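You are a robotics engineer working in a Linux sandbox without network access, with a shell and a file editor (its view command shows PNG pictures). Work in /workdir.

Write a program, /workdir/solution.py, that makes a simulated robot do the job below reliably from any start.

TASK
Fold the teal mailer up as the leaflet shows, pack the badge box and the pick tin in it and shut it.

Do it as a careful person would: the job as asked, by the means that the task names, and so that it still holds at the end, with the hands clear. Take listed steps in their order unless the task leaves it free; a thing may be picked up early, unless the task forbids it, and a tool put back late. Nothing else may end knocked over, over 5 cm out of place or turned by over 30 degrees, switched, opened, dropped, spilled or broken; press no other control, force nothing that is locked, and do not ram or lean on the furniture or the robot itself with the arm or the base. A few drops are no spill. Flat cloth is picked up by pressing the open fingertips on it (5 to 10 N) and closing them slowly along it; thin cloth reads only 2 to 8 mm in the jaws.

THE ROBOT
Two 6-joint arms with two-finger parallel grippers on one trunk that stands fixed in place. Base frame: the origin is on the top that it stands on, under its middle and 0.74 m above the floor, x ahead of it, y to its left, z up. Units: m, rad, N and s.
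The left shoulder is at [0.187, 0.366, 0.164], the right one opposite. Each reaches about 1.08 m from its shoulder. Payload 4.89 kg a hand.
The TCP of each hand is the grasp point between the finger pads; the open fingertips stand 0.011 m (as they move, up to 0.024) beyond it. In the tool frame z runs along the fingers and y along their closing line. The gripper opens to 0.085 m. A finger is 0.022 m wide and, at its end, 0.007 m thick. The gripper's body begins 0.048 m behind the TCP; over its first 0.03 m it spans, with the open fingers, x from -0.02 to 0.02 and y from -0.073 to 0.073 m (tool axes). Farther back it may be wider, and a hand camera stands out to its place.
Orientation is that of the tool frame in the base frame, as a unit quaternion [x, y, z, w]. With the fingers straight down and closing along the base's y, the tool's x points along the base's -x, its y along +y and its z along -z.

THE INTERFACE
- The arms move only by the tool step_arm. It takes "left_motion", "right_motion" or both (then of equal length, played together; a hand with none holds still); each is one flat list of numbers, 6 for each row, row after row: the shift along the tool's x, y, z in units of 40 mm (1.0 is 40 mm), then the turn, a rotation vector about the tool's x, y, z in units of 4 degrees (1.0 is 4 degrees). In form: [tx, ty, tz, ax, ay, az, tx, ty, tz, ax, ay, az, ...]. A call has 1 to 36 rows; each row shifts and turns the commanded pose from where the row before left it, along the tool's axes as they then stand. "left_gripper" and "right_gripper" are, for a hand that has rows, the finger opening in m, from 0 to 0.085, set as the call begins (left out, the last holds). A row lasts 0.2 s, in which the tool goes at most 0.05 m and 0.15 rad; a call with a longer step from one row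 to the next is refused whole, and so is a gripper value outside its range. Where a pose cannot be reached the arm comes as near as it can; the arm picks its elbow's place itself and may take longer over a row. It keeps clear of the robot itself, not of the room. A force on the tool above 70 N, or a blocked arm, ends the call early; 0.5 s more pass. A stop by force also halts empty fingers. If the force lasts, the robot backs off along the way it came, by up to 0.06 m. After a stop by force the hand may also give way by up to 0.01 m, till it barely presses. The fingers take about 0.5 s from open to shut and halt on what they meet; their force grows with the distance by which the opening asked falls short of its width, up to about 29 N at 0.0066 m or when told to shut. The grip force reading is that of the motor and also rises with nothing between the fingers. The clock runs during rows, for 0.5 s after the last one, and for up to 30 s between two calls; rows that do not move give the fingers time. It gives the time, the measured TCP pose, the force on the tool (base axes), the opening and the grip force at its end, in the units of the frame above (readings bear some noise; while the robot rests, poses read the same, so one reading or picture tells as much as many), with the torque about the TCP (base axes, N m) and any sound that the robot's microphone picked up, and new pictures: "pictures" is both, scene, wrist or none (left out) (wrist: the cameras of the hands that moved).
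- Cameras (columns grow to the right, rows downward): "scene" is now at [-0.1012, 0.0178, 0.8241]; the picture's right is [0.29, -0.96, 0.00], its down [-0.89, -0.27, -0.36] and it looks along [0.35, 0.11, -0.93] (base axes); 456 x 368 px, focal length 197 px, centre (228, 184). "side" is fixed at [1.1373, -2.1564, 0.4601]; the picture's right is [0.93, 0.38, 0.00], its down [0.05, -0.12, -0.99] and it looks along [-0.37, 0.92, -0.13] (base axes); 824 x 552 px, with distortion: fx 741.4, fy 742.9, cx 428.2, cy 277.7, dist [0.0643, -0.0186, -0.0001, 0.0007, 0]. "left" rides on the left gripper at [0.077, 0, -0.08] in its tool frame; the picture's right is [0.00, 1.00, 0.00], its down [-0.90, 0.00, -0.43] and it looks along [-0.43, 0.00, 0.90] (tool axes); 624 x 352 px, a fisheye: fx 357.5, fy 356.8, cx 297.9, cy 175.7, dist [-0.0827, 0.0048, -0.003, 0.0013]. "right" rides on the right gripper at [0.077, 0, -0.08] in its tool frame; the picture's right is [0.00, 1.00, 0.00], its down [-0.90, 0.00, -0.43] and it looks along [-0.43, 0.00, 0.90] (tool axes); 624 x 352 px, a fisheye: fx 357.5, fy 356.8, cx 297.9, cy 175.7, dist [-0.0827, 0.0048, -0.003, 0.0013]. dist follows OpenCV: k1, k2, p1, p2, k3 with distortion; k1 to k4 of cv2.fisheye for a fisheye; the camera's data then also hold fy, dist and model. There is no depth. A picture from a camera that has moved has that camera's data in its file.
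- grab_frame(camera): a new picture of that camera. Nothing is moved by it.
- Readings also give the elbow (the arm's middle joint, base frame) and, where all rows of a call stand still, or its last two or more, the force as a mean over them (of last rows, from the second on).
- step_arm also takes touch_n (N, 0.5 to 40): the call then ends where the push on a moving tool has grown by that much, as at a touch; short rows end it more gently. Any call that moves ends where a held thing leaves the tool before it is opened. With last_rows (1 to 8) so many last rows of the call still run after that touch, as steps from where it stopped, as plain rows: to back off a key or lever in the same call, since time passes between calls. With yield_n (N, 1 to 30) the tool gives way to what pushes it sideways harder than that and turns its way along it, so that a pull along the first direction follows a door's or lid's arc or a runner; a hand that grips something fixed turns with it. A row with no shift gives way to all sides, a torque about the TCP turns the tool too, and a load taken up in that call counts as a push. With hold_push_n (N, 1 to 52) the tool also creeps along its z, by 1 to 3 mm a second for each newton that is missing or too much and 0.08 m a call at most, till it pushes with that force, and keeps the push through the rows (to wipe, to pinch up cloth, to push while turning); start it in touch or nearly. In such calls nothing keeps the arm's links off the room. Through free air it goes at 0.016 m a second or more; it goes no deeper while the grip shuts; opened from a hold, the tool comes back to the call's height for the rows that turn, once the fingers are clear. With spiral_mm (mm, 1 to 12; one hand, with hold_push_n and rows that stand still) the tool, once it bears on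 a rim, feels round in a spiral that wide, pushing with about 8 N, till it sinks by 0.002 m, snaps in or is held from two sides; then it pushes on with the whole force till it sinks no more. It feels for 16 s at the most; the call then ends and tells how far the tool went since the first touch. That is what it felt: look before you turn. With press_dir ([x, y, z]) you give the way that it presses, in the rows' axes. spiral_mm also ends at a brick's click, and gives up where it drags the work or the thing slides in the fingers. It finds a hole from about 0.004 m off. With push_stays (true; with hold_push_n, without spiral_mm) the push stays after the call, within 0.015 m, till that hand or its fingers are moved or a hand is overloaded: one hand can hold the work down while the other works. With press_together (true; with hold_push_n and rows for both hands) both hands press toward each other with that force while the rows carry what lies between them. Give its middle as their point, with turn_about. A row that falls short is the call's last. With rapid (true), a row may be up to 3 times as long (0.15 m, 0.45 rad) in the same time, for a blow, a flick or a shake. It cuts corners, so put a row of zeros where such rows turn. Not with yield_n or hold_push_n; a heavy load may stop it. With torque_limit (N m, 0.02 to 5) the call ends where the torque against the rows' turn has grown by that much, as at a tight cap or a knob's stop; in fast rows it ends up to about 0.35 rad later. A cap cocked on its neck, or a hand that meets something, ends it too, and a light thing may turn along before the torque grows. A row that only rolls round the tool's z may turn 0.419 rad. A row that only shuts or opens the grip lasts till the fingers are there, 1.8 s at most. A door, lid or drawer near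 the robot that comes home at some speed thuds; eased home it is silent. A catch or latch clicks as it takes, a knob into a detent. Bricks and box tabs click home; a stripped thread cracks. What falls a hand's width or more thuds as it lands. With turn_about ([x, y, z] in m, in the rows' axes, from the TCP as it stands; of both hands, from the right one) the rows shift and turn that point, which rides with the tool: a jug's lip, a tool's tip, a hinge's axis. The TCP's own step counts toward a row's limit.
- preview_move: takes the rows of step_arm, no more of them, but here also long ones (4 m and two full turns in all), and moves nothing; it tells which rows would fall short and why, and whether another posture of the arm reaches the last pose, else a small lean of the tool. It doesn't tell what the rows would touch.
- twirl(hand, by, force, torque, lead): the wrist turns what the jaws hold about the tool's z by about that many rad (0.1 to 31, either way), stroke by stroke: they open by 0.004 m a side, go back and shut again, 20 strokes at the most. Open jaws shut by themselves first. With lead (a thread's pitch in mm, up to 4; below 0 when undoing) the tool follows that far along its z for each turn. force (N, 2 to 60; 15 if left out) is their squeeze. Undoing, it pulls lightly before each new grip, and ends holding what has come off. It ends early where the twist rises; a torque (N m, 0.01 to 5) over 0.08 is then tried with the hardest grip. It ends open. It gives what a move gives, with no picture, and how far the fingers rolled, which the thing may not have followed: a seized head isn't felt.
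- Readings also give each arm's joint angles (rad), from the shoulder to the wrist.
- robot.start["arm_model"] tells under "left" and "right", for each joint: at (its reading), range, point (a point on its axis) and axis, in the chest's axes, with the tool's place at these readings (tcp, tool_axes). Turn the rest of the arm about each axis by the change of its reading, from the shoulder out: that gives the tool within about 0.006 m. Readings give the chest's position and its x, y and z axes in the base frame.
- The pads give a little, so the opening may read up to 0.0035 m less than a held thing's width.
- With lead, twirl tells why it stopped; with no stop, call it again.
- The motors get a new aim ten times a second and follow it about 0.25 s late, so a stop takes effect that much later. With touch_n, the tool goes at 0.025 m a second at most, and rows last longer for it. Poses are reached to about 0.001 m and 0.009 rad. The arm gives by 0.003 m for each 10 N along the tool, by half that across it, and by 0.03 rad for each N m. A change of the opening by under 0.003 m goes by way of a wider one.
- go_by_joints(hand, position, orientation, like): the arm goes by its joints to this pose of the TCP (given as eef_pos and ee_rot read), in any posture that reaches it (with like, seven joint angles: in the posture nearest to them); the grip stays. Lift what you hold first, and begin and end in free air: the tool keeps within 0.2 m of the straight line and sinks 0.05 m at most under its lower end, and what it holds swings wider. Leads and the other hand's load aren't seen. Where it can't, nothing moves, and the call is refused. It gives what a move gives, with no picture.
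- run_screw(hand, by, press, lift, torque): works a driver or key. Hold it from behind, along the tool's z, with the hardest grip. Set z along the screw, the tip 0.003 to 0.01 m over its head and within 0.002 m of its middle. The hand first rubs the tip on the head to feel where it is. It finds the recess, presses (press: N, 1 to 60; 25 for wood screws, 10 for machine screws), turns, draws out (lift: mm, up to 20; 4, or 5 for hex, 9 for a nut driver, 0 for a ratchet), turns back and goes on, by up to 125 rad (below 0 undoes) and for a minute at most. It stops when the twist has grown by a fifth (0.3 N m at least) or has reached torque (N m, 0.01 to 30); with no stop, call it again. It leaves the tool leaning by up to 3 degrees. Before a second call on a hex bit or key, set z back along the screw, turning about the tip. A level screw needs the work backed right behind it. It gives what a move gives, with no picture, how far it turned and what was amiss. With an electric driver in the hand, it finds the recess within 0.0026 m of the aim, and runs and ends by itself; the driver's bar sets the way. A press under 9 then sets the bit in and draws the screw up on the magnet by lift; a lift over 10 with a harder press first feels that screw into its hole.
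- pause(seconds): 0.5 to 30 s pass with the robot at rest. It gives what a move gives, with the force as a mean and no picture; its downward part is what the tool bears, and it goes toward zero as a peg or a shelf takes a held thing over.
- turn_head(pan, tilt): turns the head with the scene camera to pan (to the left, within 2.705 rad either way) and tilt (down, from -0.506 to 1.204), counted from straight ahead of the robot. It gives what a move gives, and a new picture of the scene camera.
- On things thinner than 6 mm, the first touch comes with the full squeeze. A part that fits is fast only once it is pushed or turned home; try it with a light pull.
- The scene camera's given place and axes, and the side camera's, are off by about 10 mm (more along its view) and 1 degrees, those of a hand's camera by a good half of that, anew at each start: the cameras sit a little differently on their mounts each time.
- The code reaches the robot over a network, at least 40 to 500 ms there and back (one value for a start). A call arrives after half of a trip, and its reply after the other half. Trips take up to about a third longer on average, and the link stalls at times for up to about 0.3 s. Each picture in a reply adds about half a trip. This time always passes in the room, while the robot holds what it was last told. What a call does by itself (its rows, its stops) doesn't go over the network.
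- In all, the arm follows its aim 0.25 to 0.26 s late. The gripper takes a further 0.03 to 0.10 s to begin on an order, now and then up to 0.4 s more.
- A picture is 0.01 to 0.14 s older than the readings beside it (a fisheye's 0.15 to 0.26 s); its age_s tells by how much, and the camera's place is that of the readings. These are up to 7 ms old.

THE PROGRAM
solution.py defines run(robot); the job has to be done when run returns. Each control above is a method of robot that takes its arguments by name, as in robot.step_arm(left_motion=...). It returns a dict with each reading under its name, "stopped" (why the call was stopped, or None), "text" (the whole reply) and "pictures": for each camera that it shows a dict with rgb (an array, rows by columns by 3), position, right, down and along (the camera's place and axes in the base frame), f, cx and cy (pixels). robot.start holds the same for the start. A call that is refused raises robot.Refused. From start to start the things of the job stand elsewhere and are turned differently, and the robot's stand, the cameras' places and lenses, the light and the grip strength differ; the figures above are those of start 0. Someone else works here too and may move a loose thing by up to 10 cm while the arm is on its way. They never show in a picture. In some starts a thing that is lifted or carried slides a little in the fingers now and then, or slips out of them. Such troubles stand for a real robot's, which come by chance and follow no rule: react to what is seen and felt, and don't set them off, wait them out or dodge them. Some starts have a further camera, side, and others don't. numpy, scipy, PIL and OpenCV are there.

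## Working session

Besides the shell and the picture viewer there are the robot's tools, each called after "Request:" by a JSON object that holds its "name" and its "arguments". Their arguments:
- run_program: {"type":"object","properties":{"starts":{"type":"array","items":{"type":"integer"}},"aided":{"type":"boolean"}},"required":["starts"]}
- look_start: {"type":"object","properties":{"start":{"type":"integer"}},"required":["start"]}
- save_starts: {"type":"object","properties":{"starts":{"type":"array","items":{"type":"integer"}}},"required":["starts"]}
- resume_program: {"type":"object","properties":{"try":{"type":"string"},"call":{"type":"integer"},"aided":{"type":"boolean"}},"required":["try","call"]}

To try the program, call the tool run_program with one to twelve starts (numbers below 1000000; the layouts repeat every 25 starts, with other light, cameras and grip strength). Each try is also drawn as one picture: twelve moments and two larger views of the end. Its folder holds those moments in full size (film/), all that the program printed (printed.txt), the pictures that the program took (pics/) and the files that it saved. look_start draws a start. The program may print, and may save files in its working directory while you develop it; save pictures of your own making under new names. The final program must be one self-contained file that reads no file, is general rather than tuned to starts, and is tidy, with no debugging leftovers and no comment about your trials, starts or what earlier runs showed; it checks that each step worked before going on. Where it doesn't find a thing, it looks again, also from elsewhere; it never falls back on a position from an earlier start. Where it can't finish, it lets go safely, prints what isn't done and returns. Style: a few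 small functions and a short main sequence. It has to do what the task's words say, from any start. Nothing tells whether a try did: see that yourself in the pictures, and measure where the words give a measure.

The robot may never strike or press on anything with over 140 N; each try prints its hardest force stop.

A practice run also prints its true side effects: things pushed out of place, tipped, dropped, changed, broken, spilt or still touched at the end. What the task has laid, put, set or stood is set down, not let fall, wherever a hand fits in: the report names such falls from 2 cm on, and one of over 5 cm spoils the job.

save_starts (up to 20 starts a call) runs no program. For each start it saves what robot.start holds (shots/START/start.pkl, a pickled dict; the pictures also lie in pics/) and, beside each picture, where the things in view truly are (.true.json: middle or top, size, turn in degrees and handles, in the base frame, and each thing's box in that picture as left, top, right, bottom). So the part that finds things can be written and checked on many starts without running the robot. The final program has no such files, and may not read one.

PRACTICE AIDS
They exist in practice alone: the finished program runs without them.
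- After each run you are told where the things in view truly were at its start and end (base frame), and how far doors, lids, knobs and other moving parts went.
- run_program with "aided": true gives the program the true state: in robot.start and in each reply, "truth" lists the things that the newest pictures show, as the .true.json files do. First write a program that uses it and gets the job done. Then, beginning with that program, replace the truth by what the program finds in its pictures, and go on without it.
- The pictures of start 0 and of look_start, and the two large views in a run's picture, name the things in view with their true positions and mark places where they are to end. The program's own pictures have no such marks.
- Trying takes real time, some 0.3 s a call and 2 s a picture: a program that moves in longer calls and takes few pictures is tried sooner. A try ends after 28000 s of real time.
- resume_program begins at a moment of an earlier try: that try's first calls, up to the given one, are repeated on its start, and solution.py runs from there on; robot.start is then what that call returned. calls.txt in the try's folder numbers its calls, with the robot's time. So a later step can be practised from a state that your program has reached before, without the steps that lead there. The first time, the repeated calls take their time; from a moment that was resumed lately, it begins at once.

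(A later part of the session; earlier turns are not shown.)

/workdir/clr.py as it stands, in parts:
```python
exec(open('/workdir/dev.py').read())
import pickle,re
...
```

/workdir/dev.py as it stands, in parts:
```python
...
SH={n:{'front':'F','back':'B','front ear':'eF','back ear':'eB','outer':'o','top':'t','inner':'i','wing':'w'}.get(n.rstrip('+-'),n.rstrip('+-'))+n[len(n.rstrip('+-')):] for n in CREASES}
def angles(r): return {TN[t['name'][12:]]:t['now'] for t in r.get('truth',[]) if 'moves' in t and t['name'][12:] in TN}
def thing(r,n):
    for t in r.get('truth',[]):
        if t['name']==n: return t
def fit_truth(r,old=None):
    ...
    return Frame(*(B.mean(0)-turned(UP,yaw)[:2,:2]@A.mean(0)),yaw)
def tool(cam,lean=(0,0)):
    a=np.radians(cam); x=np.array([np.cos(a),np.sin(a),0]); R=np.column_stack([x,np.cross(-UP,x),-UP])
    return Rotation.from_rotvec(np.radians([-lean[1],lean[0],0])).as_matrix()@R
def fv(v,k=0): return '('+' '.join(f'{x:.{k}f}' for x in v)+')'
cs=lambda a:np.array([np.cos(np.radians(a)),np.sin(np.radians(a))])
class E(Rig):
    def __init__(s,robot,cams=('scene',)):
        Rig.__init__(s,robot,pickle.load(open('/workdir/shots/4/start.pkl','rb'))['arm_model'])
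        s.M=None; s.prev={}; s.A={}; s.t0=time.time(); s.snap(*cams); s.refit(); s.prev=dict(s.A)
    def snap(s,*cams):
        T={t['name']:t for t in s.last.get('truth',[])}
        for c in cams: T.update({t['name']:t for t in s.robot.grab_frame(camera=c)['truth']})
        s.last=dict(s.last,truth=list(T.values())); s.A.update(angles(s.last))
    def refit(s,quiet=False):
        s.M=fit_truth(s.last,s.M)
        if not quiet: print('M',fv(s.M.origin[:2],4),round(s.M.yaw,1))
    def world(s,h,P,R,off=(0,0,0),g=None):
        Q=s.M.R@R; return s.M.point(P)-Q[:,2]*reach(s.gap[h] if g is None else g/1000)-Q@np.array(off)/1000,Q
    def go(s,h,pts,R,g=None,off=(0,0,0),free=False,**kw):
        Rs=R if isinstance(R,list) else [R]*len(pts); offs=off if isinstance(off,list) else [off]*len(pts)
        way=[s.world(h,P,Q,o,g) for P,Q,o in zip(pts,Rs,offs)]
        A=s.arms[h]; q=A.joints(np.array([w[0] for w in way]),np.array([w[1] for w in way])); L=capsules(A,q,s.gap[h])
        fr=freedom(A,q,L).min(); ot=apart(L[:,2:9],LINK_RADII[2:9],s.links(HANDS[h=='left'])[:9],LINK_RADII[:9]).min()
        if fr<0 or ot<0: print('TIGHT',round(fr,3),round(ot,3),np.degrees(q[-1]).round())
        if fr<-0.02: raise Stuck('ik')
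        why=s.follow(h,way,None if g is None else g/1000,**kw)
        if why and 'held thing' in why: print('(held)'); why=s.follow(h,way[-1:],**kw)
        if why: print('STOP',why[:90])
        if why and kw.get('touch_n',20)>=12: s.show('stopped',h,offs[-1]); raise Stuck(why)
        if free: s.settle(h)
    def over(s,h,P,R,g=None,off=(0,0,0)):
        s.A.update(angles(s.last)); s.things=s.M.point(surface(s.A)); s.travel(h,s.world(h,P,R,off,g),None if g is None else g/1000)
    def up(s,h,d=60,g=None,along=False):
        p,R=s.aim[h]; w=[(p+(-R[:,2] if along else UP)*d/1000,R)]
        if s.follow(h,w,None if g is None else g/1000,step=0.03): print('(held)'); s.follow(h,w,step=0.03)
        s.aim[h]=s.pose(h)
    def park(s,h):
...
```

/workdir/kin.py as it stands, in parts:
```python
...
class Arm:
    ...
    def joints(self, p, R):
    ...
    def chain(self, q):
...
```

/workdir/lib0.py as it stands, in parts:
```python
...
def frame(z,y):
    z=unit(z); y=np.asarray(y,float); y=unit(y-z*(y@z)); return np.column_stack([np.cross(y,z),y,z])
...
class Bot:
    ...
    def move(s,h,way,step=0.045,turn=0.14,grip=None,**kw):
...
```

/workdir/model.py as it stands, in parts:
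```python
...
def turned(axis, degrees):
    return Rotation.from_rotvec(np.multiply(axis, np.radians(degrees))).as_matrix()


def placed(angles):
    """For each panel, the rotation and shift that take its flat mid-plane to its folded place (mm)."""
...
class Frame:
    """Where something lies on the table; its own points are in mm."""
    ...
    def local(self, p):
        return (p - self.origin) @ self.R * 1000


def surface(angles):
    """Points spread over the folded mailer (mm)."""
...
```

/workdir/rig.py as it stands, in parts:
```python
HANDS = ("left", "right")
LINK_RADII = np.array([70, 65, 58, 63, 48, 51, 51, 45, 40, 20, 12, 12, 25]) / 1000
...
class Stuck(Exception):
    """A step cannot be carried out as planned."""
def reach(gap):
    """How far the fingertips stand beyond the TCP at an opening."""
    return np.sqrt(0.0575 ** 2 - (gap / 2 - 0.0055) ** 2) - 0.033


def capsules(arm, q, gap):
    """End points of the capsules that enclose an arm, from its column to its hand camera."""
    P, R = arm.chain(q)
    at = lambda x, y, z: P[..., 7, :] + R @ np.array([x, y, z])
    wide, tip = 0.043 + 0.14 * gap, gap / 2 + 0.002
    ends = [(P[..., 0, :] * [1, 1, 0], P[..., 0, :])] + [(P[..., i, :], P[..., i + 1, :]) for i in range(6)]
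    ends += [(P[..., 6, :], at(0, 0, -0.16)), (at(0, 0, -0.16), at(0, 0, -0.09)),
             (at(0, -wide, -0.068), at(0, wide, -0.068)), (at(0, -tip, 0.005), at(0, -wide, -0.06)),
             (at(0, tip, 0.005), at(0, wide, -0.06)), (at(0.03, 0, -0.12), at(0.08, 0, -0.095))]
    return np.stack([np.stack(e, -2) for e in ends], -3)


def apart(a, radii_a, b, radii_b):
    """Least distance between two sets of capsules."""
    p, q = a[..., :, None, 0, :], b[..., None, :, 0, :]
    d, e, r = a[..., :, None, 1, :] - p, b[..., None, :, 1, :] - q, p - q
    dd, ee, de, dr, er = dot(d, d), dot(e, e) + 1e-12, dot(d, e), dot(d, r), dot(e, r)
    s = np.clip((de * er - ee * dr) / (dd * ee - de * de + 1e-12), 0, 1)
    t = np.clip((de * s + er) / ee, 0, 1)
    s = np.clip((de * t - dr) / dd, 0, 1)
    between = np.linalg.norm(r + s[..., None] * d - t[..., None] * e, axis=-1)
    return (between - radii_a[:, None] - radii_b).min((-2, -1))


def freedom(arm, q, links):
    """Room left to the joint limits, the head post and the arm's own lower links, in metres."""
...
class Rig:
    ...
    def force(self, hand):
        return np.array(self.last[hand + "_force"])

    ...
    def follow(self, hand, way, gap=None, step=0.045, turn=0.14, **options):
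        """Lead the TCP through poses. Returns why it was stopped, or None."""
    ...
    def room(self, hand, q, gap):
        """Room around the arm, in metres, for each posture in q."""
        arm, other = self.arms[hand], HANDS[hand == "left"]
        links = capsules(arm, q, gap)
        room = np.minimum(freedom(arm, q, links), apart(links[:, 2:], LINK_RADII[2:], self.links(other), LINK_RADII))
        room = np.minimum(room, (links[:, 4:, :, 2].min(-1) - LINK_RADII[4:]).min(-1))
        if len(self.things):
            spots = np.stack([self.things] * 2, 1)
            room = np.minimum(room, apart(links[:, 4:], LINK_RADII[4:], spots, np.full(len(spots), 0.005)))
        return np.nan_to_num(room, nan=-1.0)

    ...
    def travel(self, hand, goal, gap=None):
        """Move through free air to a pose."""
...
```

View /workdir/tmp/s.png

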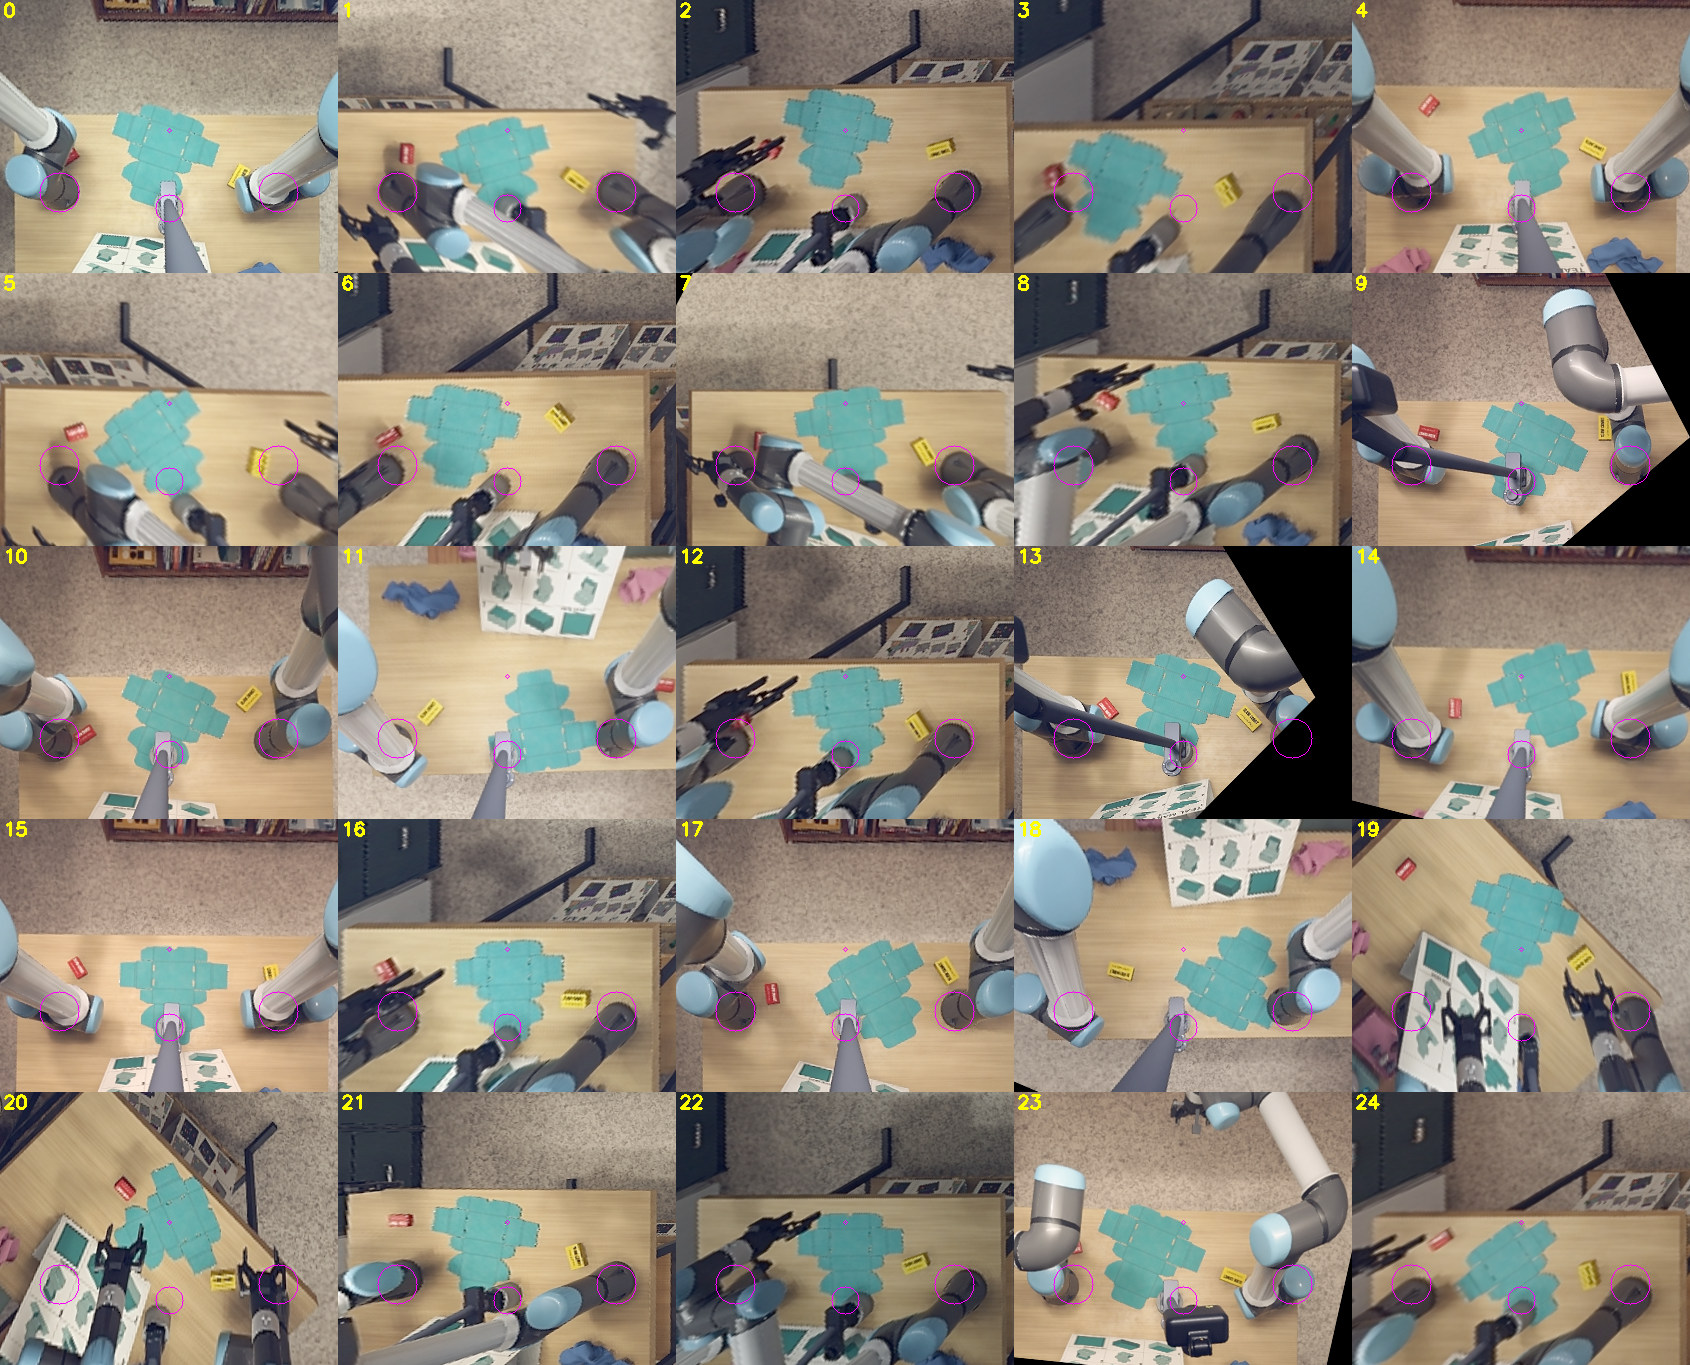

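```bash
cd /workdir; rm -f clr.py
python3 - <<'E'
s=open('rig.py').read()
old=s[s.index('def capsules'):s.index('def apart')]
new='''def hand_capsules(p, R, gap):
    """End points of the capsules that enclose the gripper's body, knuckles, fingers and camera."""
    wide, tip = 0.043 + 0.14 * gap, gap / 2 + 0.002
    ends = [[(0, 0, -0.16), (0, 0, -0.09)], [(0, -wide, -0.068), (0, wide, -0.068)],
            [(0, -tip, 0.005), (0, -wide, -0.06)], [(0, tip, 0.005), (0, wide, -0.06)],
            [(0.03, 0, -0.12), (0.08, 0, -0.095)]]
    return p[..., None, None, :] + np.einsum("...ij,cej->...cei", R, ends)


def capsules(arm, q, gap):
    """End points of the capsules that enclose an arm, from its column to its hand camera."""
    P, R = arm.chain(q)
    hand = hand_capsules(P[..., 7, :], R, gap)
    line = np.concatenate([P[..., :1, :] * [1, 1, 0], P[..., :7, :], hand[..., 0, :1, :]], -2)
    return np.concatenate([np.stack([line[..., :-1, :], line[..., 1:, :]], -2), hand], -3)


def clear_of(links, radii, points):
    """Least distance between a set of capsules and a cloud of points."""
    if not len(points):
        return np.ones(links.shape[:-3])
    a, d = links[..., 0, :], links[..., 1, :] - links[..., 0, :]
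    along, dd = d @ points.T - dot(d, a)[..., None], dot(d, d)[..., None]
    t = np.clip(along / dd, 0, 1)
    square = dot(points, points) - 2 * a @ points.T + dot(a, a)[..., None] - 2 * t * along + t * t * dd
    return (np.sqrt(np.abs(square.min(-1))) - radii).min(-1)


'''
s=s.replace(old,new)
old=s[s.index('        if len(self.things):'):s.index('        return np.nan_to_num(room, nan=-1.0)')]
s=s.replace(old,'        room = np.minimum(room, clear_of(links[:, 4:], LINK_RADII[4:] + 0.005, self.things))\n')
open('rig.py','w').write(s)
E
cat > moves.py <<'E'
X, Y = np.eye(3)[:2]


class Stroke:
    """Poses of the fingertips' middle in the mailer's frame (mm), their opening, and how to go there."""

    def __init__(self, poses, gap=0, **how):
        self.poses, self.gap, self.how = [(np.asarray(p, float), R) for p, R in poses], gap / 1000, how

    def tcp(self):
        p, R = (np.array(v) for v in zip(*self.poses))
        return p / 1000 - R[:, :, 2] * reach(self.gap), R


def attitude(camera, lean=(0, 0, 0)):
    """Tool axes: fingers down with the camera toward a direction, then the wrist leaned by a vector of degrees."""
    return turned(np.cross(UP, lean), 1) @ np.column_stack([camera, np.cross(camera, UP), -UP])


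def heading(u, degrees, v=UP):
    return u * np.cos(np.radians(degrees)) + v * np.sin(np.radians(degrees))


def on(panel, angles, flat):
    """Where a point of the flat blank comes to lie."""
    R, t = placed(angles)[panel]
    return R @ flat + t


def bent(panel, degrees):
    """Crease angles that turn a panel by so much; an inner wall has two creases."""
    creases = [panel, "top" + panel[-1]] if panel.startswith("inner") else [panel]
    return {name: degrees / len(creases) for name in creases}


def kept(degrees):
    """What remains of a fold once the card has sprung back."""
    return 0.6 * np.sign(degrees) * max(abs(degrees) - 14, 0)


def flap_strokes(panel, edge, rise, peak, facing, lean, tilt):
    """Lift a flap that lies flat by its cut edge, get behind it and fold it over."""
    out = np.array([*PANELS[panel][2], 0.0])
    corner = lambda a: on(panel, bent(panel, a), [*edge, -1.5])

    def pose(point, leaning=0.0):
        R = turned(np.cross(UP, out), leaning) @ attitude(facing * out, np.cross(UP, out) * tilt)
        return point + 11 * facing * R[:, 0] + 6.5 * abs(R[2, 1]) * UP, R

    def behind(a):
        leaning = lean * np.clip((a - 25) / 60, 0, 1)
        point = corner(a) - 17 * heading(out, max(a, 90 - leaning))
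        return pose(np.maximum(point, [-999, -999, 1.5]), leaning)

    start = corner(0) + 6 * out
    return [Stroke([pose(start + 40 * UP), pose(start + 12 * UP), pose(start + 2 * UP)], step=0.03, settle=True),
            Stroke([pose(start - 0.3 * UP), pose(corner(0) + 0.5 * out - 0.3 * UP)], step=0.003),
            Stroke([pose(corner(0))] * 5, hold_push_n=9, press_dir=-out, relative=True),
            Stroke([pose(corner(a)) for a in np.arange(0, rise + 1, 3)], hold_push_n=9, press_dir=-out, relative=True),
            Stroke([pose(corner(rise) + 12 * heading(out, rise)), pose(start + 30 * UP), pose(start + 2 * UP)],
                   step=0.02, settle=True),
            Stroke([behind(a) for a in np.arange(12, 71, 8)], touch_n=18),
            Stroke([behind(a) for a in np.linspace(80, peak, 9)] + [behind(peak)] * 2, touch_n=25),
            Stroke([behind(a) for a in np.linspace(peak, 45, 5)] + [pose(behind(45)[0] + 15 * out + 60 * UP, lean / 2)],
                   step=0.02)]


def back_strokes(tuck, facing, peak=160):
    """Draw the lid up by its tuck, take it deep in the fingers and push the back wall over with it."""
    hinge = np.array([0, 52.5, 1.5])
    pose = lambda point, a, beyond: (point + beyond * heading(Y, a), attitude(facing * X, Y * (90 - a)))
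    crease = lambda chord: hinge + (161 - 6.5 * (chord / 90) ** 2) * heading(Y, chord)
    rod = lambda wall, lid: pose(hinge + 59 * heading(Y, wall), lid, 86.5)
    pull = [pose(crease(c), tuck + (90 - tuck) * c / 80, 22) for c in np.linspace(0, 80, 12)]
    push = [rod(a, 90 - 10 * (a - 61) / (peak - 61)) for a in np.linspace(61, peak, 12)]
    return [Stroke([pose(crease(0), tuck, d) for d in (80, 22)], 40, step=0.02, settle=True),
            Stroke([pull[0]] * 4, 0),
            Stroke(pull, 0, step=0.02),
            Stroke([pull[-1]] * 2 + [push[0]], 12, step=0.01),
            Stroke([push[0]] * 3, 0),
            Stroke(push + push[-1:] * 2, 0, step=0.012),
            Stroke(push[::-1][:7] + [rod(100, 70)], 0, step=0.02),
            Stroke([rod(100, 70)] * 2 + [pose(rod(95, 65)[0], 65, 80)], 40, step=0.02)]


def ear_strokes(wall, side, angles, camera, lean, peak=145):
    """Sweep an ear into the box with the shut fingers."""
    panel, inward = f"{wall} ear{'+' if side > 0 else '-'}", -np.array([*PANELS[wall][2], 0.0])
    root = on(wall, angles, [side * 79.5, 0, 0] - inward * 72)

    def pose(a, height=0):
        R = attitude(camera, side * X * lean * np.clip((75 - a) / 60, 0, 1))
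        push = heading(side * X, a + 90, inward)
        half = 11 * abs(push @ R[:, 0]) + 7.5 * abs(push @ R[:, 1]) + 1.5
        return root + 37 * heading(side * X, a, inward) - half * push - height * R[:, 2], R

    first = angles.get(panel, 0) - 20
    return [Stroke([pose(first, 70), pose(first)], step=0.02),
            Stroke([pose(a) for a in np.linspace(first, peak, 14)] + [pose(peak)] * 2, step=0.012),
            Stroke([pose(a) for a in np.linspace(peak, 70, 5)] + [pose(70, 70)], step=0.02)]


def wall_strokes(side, facing, lean=38):
    """Raise an outer wall with one finger, then roll the inner wall down with the other."""
    out, hinge = side * X, np.array([side * 83, 0, 1.5])

    def fork(tip, leaning, gap):
        return tip - gap / 2 * heading(out, -leaning), attitude(facing * Y, out * leaning)

    at = lambda x, z: x * out + z * UP
    under = lambda a, r: hinge + r * heading(out, a) + 1.5 * heading(out, a - 90)
    rise = [fork(at(x, z), 30, 85) for x, z in ((156, 12), (146, 14))]
    rise += [fork(under(a, r), 30 + (lean - 30) * a / 90, 85) for a, r in
             ((22, 62), (32, 58), (42, 54), (52, 52), (62, 52), (72, 52), (82, 52), (88, 52))]
    top = at(86.5, 53)
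    return [Stroke([fork(at(190, 75), 30, 85), fork(at(165, 14), 30, 85)], 85, step=0.02, settle=True),
            Stroke(rise, 85, touch_n=18),
            Stroke([fork(top, lean, 70)] * 2, 70),
            Stroke([fork(top, lean, 55)] * 2, 55),
            Stroke([fork(top, a, 55) for a in np.linspace(lean, 0, 6)] + [fork(at(86.5, 44), 0, 55)], 55, step=0.008),
            Stroke([fork(at(86.5, 36), 0, 44)] * 2, 44),
            Stroke([fork(at(86.5, 30), 0, 33)] * 2, 33),
            Stroke([fork(at(86, 26), 0, 22)] * 2, 22),
            Stroke([fork(at(84.5, 26), 0, 9.5)] * 5, 0),
            Stroke([fork(at(84.5, z), 0, 9.5) for z in (26, 26, 90)], 30, step=0.02)]


class Move:
    """One piece of work: ways for one hand to do it, and spots where the other may hold the mailer down."""

    def __init__(self, plans, spots, shapes):
        self.plans, self.holds = plans, None
        self.keys = [[(*(v[[0, len(v) // 2, -1]] for v in s.tcp()), s.gap) for s in plan] for plan in plans]
        if spots:
            leans = [0 * X] + [heading(X, a, Y) * by for by in (17, 33) for a in range(0, 360, 45)]
            axes = [attitude(heading(X, a, Y), lean) for lean in leans for a in range(0, 360, 45)]
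            holds = Stroke([((x, y, 3 + abs(R[2, :2]) @ [11, 6.5]), R) for R in axes for x, y in spots])
            cloud = np.vstack([surface(shape) for shape in shapes]) / 1000
            room = clear_of(hand_capsules(*holds.tcp(), 0), LINK_RADII[8:], cloud[cloud[:, 2] > 0.008])
            self.holds = Stroke([pose for pose, r in zip(holds.poses, room) if r > min(0.003, room.max() - 0.002)])

    def cast(self, arms, frame, clutter, enough=0.03):
        """The roomiest choice for a place of the mailer: room, working hand, its strokes, the holding pose."""
        def postures(hand, p, R, gap):
            q = arms[hand].joints(frame.point(p * 1000), frame.R @ R)
            links = capsules(arms[hand], q, gap)
            room = np.minimum(freedom(arms[hand], q, links), clear_of(links[:, 3:], LINK_RADII[3:], clutter))
            return links, np.nan_to_num(room, nan=-1.0)

        ways = []
        for hand, (plan, keys) in itertools.product(HANDS, zip(self.plans, self.keys)):
            p, R = (np.concatenate([key[i] for key in keys]) for i in (0, 1))
            links, room = postures(hand, p, R, max(key[2] for key in keys))
            ways.append((min(room.min(), enough), hand, plan, links))
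        ways.sort(key=lambda way: -way[0])
        if self.holds is None:
            return (*ways[0][:3], None)
        best = (-1.0, None, None, None)
        holders = {hand: postures(hand, *self.holds.tcp(), 0) for hand in HANDS}
        for room, hand, plan, links in ways:
            others, free = holders[HANDS[hand == "left"]]
            fit = np.flatnonzero(free > best[0])
            if room <= max(best[0], 0) or not len(fit):
                continue
            free = np.minimum(free[fit], room)
            for pose in links[::2]:
                free = np.minimum(free, apart(others[fit, 2:], LINK_RADII[2:], pose[2:], LINK_RADII[2:]))
                fit, free = fit[free > max(best[0], -0.01)], free[free > max(best[0], -0.01)]
            if len(fit):
                best = (free.max(), hand, plan, self.holds.poses[fit[free.argmax()]])
        return best


def flap_move(panel, angles, spots, edge, rise, peak):
    styles = itertools.product((1, -1), (25,), (0, 15, -15))
    shapes = [angles | bent(panel, a) for a in np.linspace(30, peak, 6)]
    return Move([flap_strokes(panel, edge, rise, peak, *style) for style in styles], spots, shapes)


def inner_move(angles, side):
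    return flap_move("inner" + "+-"[side < 0], angles, [(side * 93, 0)], (side * 206.5, 0), 54, 145)


def tuck_move(angles):
    return flap_move("tuck", angles, [(0, 140), (0, 160)], (0, 266), 36, 110)


def back_move(angles):
    shapes = [angles | {"back": a, "lid": 85 - a, "tuck": 0} for a in (100, 130, 160)]
    return Move([back_strokes(angles["tuck"], facing) for facing in (1, -1)], [(0, -28), (0, -36)], shapes)


def front_move(angles):
    return flap_move("front", angles, [(x, y) for x in (-20, 20, 50) for y in (20, 28)], (20, -111), 36, 160)


def ear_move(angles, wall, side):
    inward = -np.array([*PANELS[wall][2], 0.0])
    lean = 28 if wall == "back" else 10
    plans = [ear_strokes(wall, side, angles, camera, lean) for camera in (side * X, inward, -side * X)]
    return Move(plans, [(-side * x, y) for x in (20, 40) for y in (-10, 5)], [angles])


def wall_move(angles, side):
    return Move([wall_strokes(side, facing) for facing in (1, -1)],
                [(-side * x, y) for x in (25, 40) for y in (-10, 5)], [angles])
E
cat > lab.py <<'E'
import itertools, cv2, time, pickle
for _f in('kin','rig','model','moves'): exec(open(f'/workdir/{_f}.py').read())
np.set_printoptions(precision=3,suppress=True,linewidth=200)
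_st=pickle.load(open('/workdir/shots/4/start.pkl','rb'))
ARMS={h:Arm(_st['arm_model'][h],np.array(_st['chest position'])) for h in HANDS}
def stages():
    A={}; out={}
    for s in(1,-1): out[f'in{s}']=inner_move(A,s); A=A|bent('inner'+'+-'[s<0],70)
    out['tuck']=tuck_move(A); A=A|{'tuck':60}
    out['back']=back_move(A); A=A|{'tuck':8,'back':85,'lid':-40,'back ear+':-36,'back ear-':-36}
    out['front']=front_move(A); A=A|{'front':85,'front ear+':-36,'front ear-':-36}
    for s in(1,-1):
        for w in('front','back'): out[f'e{w[0]}{s}']=ear_move(A,w,s); A=A|{w+' ear'+'+-'[s<0]:80}
    for s in(1,-1): out[f'w{s}']=wall_move(A,s); m='+-'[s<0]; A=A|{'outer'+m:90,'top'+m:90,'inner'+m:90}
    return out
E
cat > tmp/map.py <<'E'
exec(open('/workdir/lab.py').read())
t=time.time(); S=stages(); print(time.time()-t,{k:len(m.holds.poses) for k,m in S.items()})
print(' '*16,*[f'{k:>6}' for k in S])
for x,y in[(0.2,0),(0.3,0)]:
  for yaw in range(0,360,30):
    t=time.time(); r=[m.cast(ARMS,Frame(x,y,yaw),np.zeros((0,3))) for m in S.values()]
    print(f'{x:.2f} {y:5.2f} {yaw:4d} ',*[f'{max(c[0]*1000,-99):5.0f}{(c[1] or "-")[0]}' for c in r],round(time.time()-t,1))
E
python3 tmp/map.py
```

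```text
0.6762139797210693 {'in1': 12, 'in-1': 12, 'tuck': 212, 'back': 60, 'front': 161, 'ef1': 268, 'eb1': 267, 'ef-1': 229, 'eb-1': 228, 'w1': 227, 'w-1': 174}
                    in1   in-1   tuck   back  front    ef1    eb1   ef-1   eb-1     w1    w-1
0.20  0.00    0     28r   -99-    11r   -99-    30r    23l    30l   -99-   -99-    12l   -99- 0.3
0.20  0.00   30     28l     3r   -99-   -99-    30r    30l    30l    18r   -99-    20l    10r 0.3
0.20  0.00   60     28l     2r    30l    21l    30r    30l    19l    30r   -99-    25l   -99- 0.3
0.20  0.00   90     28l    28r   -99-   -99-    30l    30l   -99-    30r   -99-   -99-   -99- 0.2
0.20  0.00  120      2l    28r    30r    21r    30l    30l   -99-    30r    19r   -99-    23r 0.3
0.20  0.00  150      3l    28r   -99-   -99-    23l    18l   -99-    30r    30r    10l    20r 0.3
0.20  0.00  180    -99-    28r    11l   -99-    20l   -99-   -99-    23r    30r   -99-     5r 0.3
0.20  0.00  210      3r    28l    30l    30r    20l   -99-   -99-    30l    30l    10r    19l 0.3
0.20  0.00  240      2r    28l    30l    20r   -99-   -99-   -99-    30l    30l   -99-    20l 0.2
0.20  0.00  270     28r    28l    30l    14r   -99-    30r    30r    30l    30l   -99-   -99- 0.2
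0.20  0.00  300     28r     2l    30l    20l    16r    30r    30r   -99-   -99-    24r   -99- 0.3
0.20  0.00  330     28r     3l    30l    30l    30r    30r    30r   -99-   -99-    19r    10l 0.3
0.30  0.00    0     28l   -99-    30l    17l    30r    30l    30l    30l    30l    30l   -99- 0.3
0.30  0.00   30     28l    28r   -99-   -99-    30l    30l    30l    30r   -99-    30l    30r 0.3
0.30  0.00   60     28l    13l    15l     6l    30l    30l    30l    30r    25r    30l    -8l 0.3
0.30  0.00   90     28l    28r   -99-   -99-    30l    30l    10l    30r    10r    30l    30r 0.3
0.30  0.00  120     13r    28r    15r     5r    30l    30l    25l    30r    30r    -8r    30r 0.3
0.30  0.00  150     28l    28l   -99-   -99-    30l    30l   -99-    30r    30r    30l    30r 0.3
0.30  0.00  180    -99-    28l    30r    17r    30l    30l    30r    30l    30r   -99-    21l 0.3
0.30  0.00  210     28r    28l    30l    30r    30l    28r     9r    30l    30l    30r    30l 0.3
0.30  0.00  240     13l    28l    30l    30l    28l    30r    25r    30l    30l   -99-    30l 0.3
0.30  0.00  270     28r    28l    30l    30l    30l    30r    30r    30l    30l    30r    30l 0.3
0.30  0.00  300     28r    13r    30l    30l    30l    30r    30l    30l    25l    30r   -99- 0.3
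0.30  0.00  330     28r    28l    30l    30l    30l    30r    30l    28l     9l    30r    30l 0.3
```

```bash
cd /workdir; cat > tmp/map.py <<'E'
exec(open('/workdir/lab.py').read())
import sys
S=stages(); res={}
for x in eval(sys.argv[1]):
 for y in (0,0.05,0.1):
  for yaw in range(0,360,15):
    res[x,y,yaw]=[m.cast(ARMS,Frame(x,y,yaw),np.zeros((0,3)))[0]*1000 for m in S.values()]
pickle.dump(res,open(sys.argv[2],'wb'))
E
export OMP_NUM_THREADS=1; (python3 tmp/map.py '(0.16,0.2,0.24)' tmp/a.pkl & python3 tmp/map.py '(0.28,0.32,0.36)' tmp/b.pkl; wait)
cat > tmp/pm.py <<'E'
import pickle,numpy as np
r=pickle.load(open('/workdir/tmp/a.pkl','rb'))|pickle.load(open('/workdir/tmp/b.pkl','rb'))
for name,sl in(('inner',slice(0,2)),('tuck/back/front',slice(2,5)),('ears',slice(5,9)),('walls',slice(9,11))):
    print(name.ljust(10)[:10],''.join(str(y//30%10) if y%30==0 else ' ' for y in range(0,360,15)),'  (y=0 | .05 | .1; yaw/30)')
    for x in sorted({k[0] for k in r}):
        print(f'{x:10.2f}',' | '.join(''.join((lambda v:'.' if v<3 else str(int(v//10)))(min(r[x,y,a][sl])) for a in range(0,360,15)) for y in(0,.05,.1)))
E
python3 tmp/pm.py
```

```text
inner      0 1 2 3 4 5 6 7 8 9 0 1    (y=0 | .05 | .1; yaw/30)
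      0.16 ...10.1.01.....10.1.01.. | ....00...221....00...221 | 1....2....221....2....22
      0.20 ...1..2..10....1..2..10. | ....011..110....011..110 | 1...12....221...12....22
      0.24 ..02.121.20...02.121.20. | ...1222..010...1222..010 | 1...222...211...222...21
      0.28 ..220222022...220222022. | ..022222.021..022222.021 | 0..2222...110..2222...11
      0.32 .12222222221.12222222221 | 0.2222221.220.2222221.22 | 21122222..1221122222..12
      0.36 222222222222222222222222 | 222222222122222222222122 | 222222222.12222222222.12
tuck/back/ 0 1 2 3 4 5 6 7 8 9 0 1    (y=0 | .05 | .1; yaw/30)
      0.16 ....0...0.....1.....101. | ....21...0...0000.....2. | ....122........201......
      0.20 ....2...2....022....1230 | ....01.......1100....230 | .....31........2010..130
      0.24 ....1...1....23210122333 | .....0.......21022113333 | .....21.....010111222333
      0.28 0...0...0...033222333333 | .....1..0...122323333333 | 0....11..1..221133333333
      0.32 2...0.......233333333333 | 2....2..0...233333333333 | 3.....0..1..322333333333
      0.36 3...........333333333333 | 3....2..1..0333333333333 | 3.....0..1.1333333333333
ears       0 1 2 3 4 5 6 7 8 9 0 1    (y=0 | .05 | .1; yaw/30)
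      0.16 ..................2..... | ........0............... | ........................
      0.20 .................131.... | .........0........1..... | .0............1.........
      0.24 0...2...2...01...232...0 | 0........2...11..211.... | .1............111000....
      0.28 2..1200021..220.13331.01 | 2...21...2...3113322.... | .2..0.....0..1212111....
      0.32 3..3211123..321133333112 | 22.132...22.132333331... | .21031....21.33332220...
      0.36 323332323332332233333223 | 2323331013323333333331.0 | .333330..033333333332...
walls      0 1 2 3 4 5 6 7 8 9 0 1    (y=0 | .05 | .1; yaw/30)
      0.16 ...0.....0...........0.. | ....0.....1.....0.....1. | 0..........20..........2
      0.20 ..1.......1...1.......1. | ...10.....01...10.....01 | 1...1......11...1......1
      0.24 ..3...0...2...3...0...2. | ...200....02...200....01 | 0..031.....10..031.....1
      0.28 ..2...2...2...2...2...2. | ..03111....2..03111....2 | 1..3330....01..3330....0
      0.32 .030.131.030.030.131.030 | ..33233...02..33233...03 | 2.03332....02.03332....0
      0.36 .33112321122.33112321133 | 21333331..0221333331..03 | 32333331...122333331...1
```

```bash
cd /workdir; cat >> moves.py <<'E'


def carried(frame, path, pose):
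    """A pose that rides with the mailer along a path, in the frame that the mailer has now."""
    return [(frame.local(place.point(pose[0])), frame.R.T @ place.R @ pose[1]) for place in path]


def slide_move(frame, path):
    """Pinch the flat blank between two of its slots and slide it along a path."""
    plans = []
    for side, lean, facing in itertools.product((1, -1), repeat=3):
        R = attitude(facing * X, 30 * lean * X)
        grip = lambda z: (np.array([side * 76.8 + 0.9 * lean, 0, z]) - 11 * lean * facing * R[:, 0], R)
        way = carried(frame, path, grip(1))
        plans.append([Stroke([grip(60), grip(14), grip(6)], 48, step=0.03, settle=True),
                      Stroke([grip(1)], 48, step=0.003),
                      Stroke([grip(1)] * 3, 28),
                      Stroke(way, 28, step=0.02, turn=0.09),
                      Stroke(way[-1:] * 2 + carried(frame, path[-1:], grip(60)), 42, step=0.03)])
    return Move(plans, [], [])


def shift_move(frame, path, angles):
    """Pinch the front wall and slide the box along a path."""
    plans = []
    for side, facing in itertools.product((1, -1), repeat=2):
        grip = lambda z: (on("front", angles, [side * 28, -95, 0]) + z * UP, attitude(facing * X))
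        way = carried(frame, path, grip(0))
        plans.append([Stroke([grip(70), grip(0)], 36, step=0.03),
                      Stroke([grip(0)] * 3, 0),
                      Stroke(way, 0, step=0.02, turn=0.09),
                      Stroke(way[-1:] * 2 + carried(frame, path[-1:], grip(70)), 30, step=0.03)])
    return Move(plans, [], [])


def between(a, b, turn):
    """Places on the way from one place of the mailer to another, turning by so many degrees."""
    return [Frame(*(a.origin + t * (b.origin - a.origin))[:2], a.yaw + t * turn) for t in np.linspace(0, 1, 17)]
E
cat > job.py <<'E'
class Job(Rig):
    """The robot, and what it knows of the mailer and of the things around it."""

    def __init__(self, robot, model):
        super().__init__(robot, model)
        self.frame, self.angles, self.clutter = None, {}, np.zeros((0, 3))

    def way(self, stroke):
        p, R = stroke.tcp()
        return list(zip(self.frame.point(p * 1000), self.frame.R @ R))

    def go(self, hand, pose, gap=None):
        """Travel round the mailer and all else to a pose."""
        self.things = np.vstack([self.clutter, self.frame.point(surface(self.angles))])
        self.travel(hand, pose, gap)

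    def stand_by(self, hand):
        self.go(hand, (np.array([0.4, 0.42 if hand == "left" else -0.42, 0.24]), attitude(-X)))

    def play(self, hand, stroke):
        how, way = dict(stroke.how), self.way(stroke)
        settle = how.pop("settle", False)
        if how.pop("relative", False):
            self.aim[hand] = way[0]
        if "press_dir" in how:
            how["press_dir"] = (how["press_dir"] @ stroke.poses[0][1]).tolist()
        why = self.follow(hand, way, stroke.gap, **how)
        if why and "held thing" in why:
            why = self.follow(hand, way[-1:], **how)
        if why:
            raise Stuck(f"the {hand} hand was stopped: {why}")
        if settle:
            self.settle(hand)

    def perform(self, move):
        room, hand, plan, hold = move.cast(self.arms, self.frame, self.clutter)
        if room < 0:
            raise Stuck("the arms have no room")
        other = HANDS[hand == "left"]
        self.stand_by(hand if hold else other)
        if hold:
            p, R = hold
            above = Stroke([(p - 75 * R[:, 2], R)], step=0.03)
            self.go(other, self.way(above)[0], 0)
            self.play(other, Stroke([(p - 14 * R[:, 2], R), (p + 3 * UP, R)], step=0.03, settle=True))
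            self.play(other, Stroke([(p + 3 * UP, R)] * 5, hold_push_n=25, push_stays=True, press_dir=-UP))
        self.go(hand, self.way(plan[0])[0], plan[0].gap)
        for stroke in plan:
            self.play(hand, stroke)
        if hold:
            self.play(other, above)
            self.settle(other)
        return hand
E
python3 - <<'E'
d=open('/workdir/dev.py').read()
head=d[d.index("TN={"):d.index("def tool(")]
open('/workdir/dev.py','w').write('''exec(open('/workdir/lab.py').read()); exec(open('/workdir/job.py').read())
'''+head+'''def fv(v,k=0): return '('+' '.join(f'{x:.{k}f}' for x in v)+')'
class D(Job):
    def __init__(s,robot,cams=('scene',)):
        Job.__init__(s,robot,_st['arm_model']); s.prev={}; s.A={}; s.t0=time.time(); s.verbose=True; s.cams=cams; s.n=0; s.look(); s.prev=dict(s.A)
    def snap(s,*cams):
        T={t['name']:t for t in s.last.get('truth',[])}
        for c in cams: T.update({t['name']:t for t in s.robot.grab_frame(camera=c)['truth']})
        s.last=dict(s.last,truth=list(T.values())); s.A.update(angles(s.last))
    def look(s):
        s.snap(*s.cams); s.frame=fit_truth(s.last,s.frame); s.angles=dict(s.A); s.prev=dict(s.A)
        print('M',fv(s.frame.origin[:2],3),round(s.frame.yaw,1),' '.join(f'{SH[k]}={v:.0f}' for k,v in sorted(s.A.items()) if abs(v)>1.5),f"t={s.last['time_s']:.0f}")
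    def at(s,h):
        p,R=s.pose(h); return s.frame.local(p+R[:,2]*reach(s.last[h+'_finger_gap']))
    def show(s,tag,h):
        r=s.last; m=thing(r,'teal mailer'); s.A.update(angles(r))
        ch={k:v for k,v in s.A.items() if abs(v-s.prev.get(k,0))>1.9}; s.prev.update(ch)
        mv=s.frame.local(np.array(m['centre']))[:2] if m else np.zeros(2); dy=(m['yaw']-s.frame.yaw+180)%360-180 if m else 0
        print(tag,h[0],fv(s.at(h)),f"g{r[h+'_finger_gap']*1000:.0f}",'F'+fv(s.frame.R.T@s.force(h)),' '.join(f'{SH[k]}={v:.0f}' for k,v in sorted(ch.items())),(fv(mv)+f'{dy:.0f}/{m["tilt"]:.0f}') if m and (np.abs(mv).max()>1.5 or abs(dy)>1.5 or m['tilt']>0) else '',*[l[:80] for l in r['text'].split('\\n') if 'click' in l or 'thud' in l])
    def play(s,h,st):
        try: Job.play(s,h,st)
        finally:
            s.n+=1
            if s.verbose and (not s.plan or st in s.plan or 'push_stays' in st.how): s.show(s.plan.index(st) if st in s.plan else 'H',h)
    def do(s,name,move,verbose=True):
        c=move.cast(s.arms,s.frame,s.clutter); s.verbose=verbose; s.plan=c[2] or []
        print('==',name,round(c[0]*1000),c[1],c[2] and move.plans.index(c[2]),c[3] and (fv(c[3][0]),fv(-c[3][1][:2,2],2)))
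        h=s.perform(move); s.look(); return h
    def to(s,x,y,yaw,flat=True,turn=None):
        b=Frame(x,y,yaw); path=between(s.frame,b,(yaw-s.frame.yaw+180)%360-180 if turn is None else turn)
        s.do('move',slide_move(s.frame,path) if flat else shift_move(s.frame,path,s.angles),False)
    def done(s): print('real',round(time.time()-s.t0),'sim',s.last['time_s'])
''')
E
cat > tmp/q.py <<'E'
exec(open('/workdir/lab.py').read())
import sys
S=stages(); print(' '*16,*[f'{k:>6}' for k in S])
for x,y,yaw in eval(sys.argv[1]):
    r=[m.cast(ARMS,Frame(x,y,yaw),np.zeros((0,3))) for m in S.values()]
    print(f'{x:.2f} {y:5.2f} {yaw:4d} ',*[f'{max(c[0]*1000,-99):5.0f}{(c[1] or "-")[0]}' for c in r])
E
python3 tmp/q.py '[(.3,0,112),(.3,0,95),(.3,0.03,90),(.3,0.03,75),(.28,0.05,70),(.3,0.05,72),(.25,0.1,80),(.26,.05,75),(.32,.05,75),(.32,0.1,75),(.32,.05,60)]'
```

```text
                    in1   in-1   tuck   back  front    ef1    eb1   ef-1   eb-1     w1    w-1
0.30  0.00  112     25l    28r     8l    27r    30l    30l    16l    30r    30r   -99-    30r
0.30  0.00   95     28l    28r   -99-   -99-    30l    30l     8l    30r    14r    21l    30r
0.30  0.03   90     28l    28r   -99-   -99-    30l    30l   -99-    30r    22r    25l    30r
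0.30  0.03   75     28l    28r     6l    22l    30l    30l    21l    30r    25r    30l    16r
0.28  0.05   70     28l    28r    23l    19l    30l    30l    19l    30r    30r    30l    15r
0.30  0.05   72     28l    28r    26l    21l    30l    30l    23l    30r    30r    30l    22r
0.25  0.10   80     28l    28r    30l    30l    30l    30l   -99-    30r    25r    10l    20r
0.26  0.05   75     28l    28r     9l    30l    30l    30l     4l    30r    27r    30l    12r
0.32  0.05   75     28l    28r    24l    27l    30l    30l    25l    30r    30r    30l    30r
0.32  0.10   75     28l    28r    21l     3r    30l    30l    20l    30r    30r    30l    30r
0.32  0.05   60     28l    28r    23l   -99-    30l    30l    30l    30r    30r    30l    24r
```

```bash
cd /workdir; cat > solution.py <<'E'
exec(open('/workdir/dev.py').read())
def run(robot):
    x=D(robot)
    x.to(0.31,0.05,74)
    x.do('in+',inner_move(x.angles,1))
    x.do('in-',inner_move(x.angles,-1),False)
    x.do('tuck',tuck_move(x.angles))
    x.do('back',back_move(x.angles))
    x.do('front',front_move(x.angles))
    x.done()
E
```

```text
(no output)
```

Request:
{"name": "run_program", "arguments": {"starts": [4], "aided": true}}

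```text
start 4: the program crashed; ended at 53 s after 26 calls; force stops 0; side effects: none; picture: runs/025_start4/film.png
truly, at the start (base frame, m): teal mailer middle [0.301, 0.001, 0.002], turned 112.0 degrees; badge box middle [0.221, -0.269, 0.009], turned -117.0 degrees; teal mailer inside top [0.297, 0.0, 0.003], turned 112.0 degrees; pick tin middle [0.378, 0.355, 0.008], turned -39.0 degrees; teal mailer left inner wall middle [0.369, -0.163, 0.002], turned to 0.0 degrees (shut 90.0, open 0.0); teal mailer left front ear middle [0.415, -0.063, 0.002], turned to -0.0 degrees (shut 90.0, open 0.0); teal mailer left wall top middle [0.357, -0.133, 0.002], turned to 0.0 degrees (shut 90.0, open 0.0); teal mailer left outer wall middle [0.344, -0.103, 0.002], turned to -0.0 degrees (shut 90.0, open 0.0); teal mailer left back ear middle [0.266, -0.124, 0.002], turned to 0.0 degrees (shut 90.0, open 0.0); teal mailer front wall middle [0.377, 0.033, 0.002], turned to 0.0 degrees (shut 90.0, open 0.0)
truly, at the end (base frame, m): teal mailer middle [0.311, 0.048, 0.002], turned 75.0 degrees; badge box middle [0.221, -0.269, 0.009], turned -117.0 degrees; teal mailer inside top [0.307, 0.049, 0.003], turned 75.0 degrees; pick tin middle [0.378, 0.355, 0.008], turned -39.0 degrees; teal mailer right inner wall middle [0.352, 0.199, 0.035], turned to 3.8 degrees (shut 90.0, open 0.0); teal mailer right outer wall middle [0.34, 0.157, 0.002], turned to 0.3 degrees (shut 90.0, open 0.0); teal mailer front wall middle [0.39, 0.027, 0.002], turned to 0.1 degrees (shut 90.0, open 0.0); teal mailer back wall middle [0.232, 0.07, 0.002], turned to 0.0 degrees (shut 90.0, open 0.0); teal mailer right wall top middle [0.348, 0.187, 0.005], turned to 64.0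 degrees (shut 90.0, open 0.0); teal mailer right front ear middle [0.416, 0.126, 0.002], turned to 0.6 degrees (shut 90.0, open 0.0); teal mailer right back ear middle [0.26, 0.168, 0.002], turned to 0.7 degrees (shut 90.0, open 0.0); teal mailer left outer wall middle [0.281, -0.061, 0.002], turned to 0.0 degrees (shut 90.0, open 0.0); teal mailer left front ear middle [0.362, -0.072, 0.002], turned to 0.0 degrees (shut 90.0, open 0.0); teal mailer left back ear middle [0.206, -0.03, 0.002], turned to 0.1 degrees (shut 90.0, open 0.0); teal mailer lid middle [0.154, 0.091, 0.002], turned to -0.0 degrees (shut 90.0, open 0.0); teal mailer right lid wing middle [0.178, 0.181, 0.002], turned to 0.5 degrees (shut 90.0, open 0.0)
truly, parts that move: teal mailer left inner wall turns from 90 (shut) to 0 (open) degrees: 0 at the start, 0 to 0 on the way, -0 at the end; teal mailer left front ear turns from 90 (shut) to 0 (open) degrees: -0 at the start, -0 to 0.1 on the way, 0 at the end; teal mailer left wall top turns from 90 (shut) to 0 (open) degrees: 0 at the start, 0 to 0 on the way, -0 at the end; teal mailer left outer wall turns from 90 (shut) to 0 (open) degrees: -0 at the start, -0 to 0.1 on the way, 0 at the end; teal mailer left back ear turns from 90 (shut) to 0 (open) degrees: 0 at the start, 0 to 0.1 on the way, 0.1 at the end; teal mailer front wall turns from 90 (shut) to 0 (open) degrees: 0 at the start, 0 to 0.1 on the way, 0.1 at the end; teal mailer left lid wing turns from 90 (shut) to 0 (open) degrees: 0 at the start, 0 to 0 on the way, 0 at the end; teal mailer right outer wall turns from 90 (shut) to 0 (open) degrees: -0 at the start, -0 to 8.4 on the way, 0.3 at the end
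M (0.301 0.001) 112.3  t=0
== move 30 left 2 None
M (0.311 0.049) 75.0  t=15
== in+ 28 left 0 ('(93 0 9)', '(-0.54 0.00)')
H r (94 -0 8) g0 F(-4 3 24)  
0 l (223 1 2) g0 F(1 0 -0)  
1 l (218 -0 -0) g0 F(2 1 -0)  
2 l (218 -1 0) g0 F(7 1 0)  
3 l (196 -1 50) g0 F(3 0 2) i+=16 o+=2 t+=31 (0 0)0/1
4 l (224 -0 2) g0 F(0 1 1) i+=0 t+=9 (0 0)0/1
5 l (178 0 38) g0 F(1 1 0) i+=15 o+=8 t+=39 
6 l (123 1 28) g0 F(2 1 1) i+=12 o+=2 t+=125 (0 0)0/1
7 l (225 0 84) g0 F(0 -0 -0) i+=4 t+=64 (0 0)0/1
Traceback (most recent call last):
  File "solution.py", line 5, in run
    x.do('in+',inner_move(x.angles,1))
    ~~~~^^^^^^^^^^^^^^^^^^^^^^^^^^^^^^
  File "<string>", line 48, in do
  File "<string>", line 51, in perform
  File "<string>", line 41, in play
  File "<string>", line 31, in play
<run_path>.Stuck: the right hand was stopped: fell short
```

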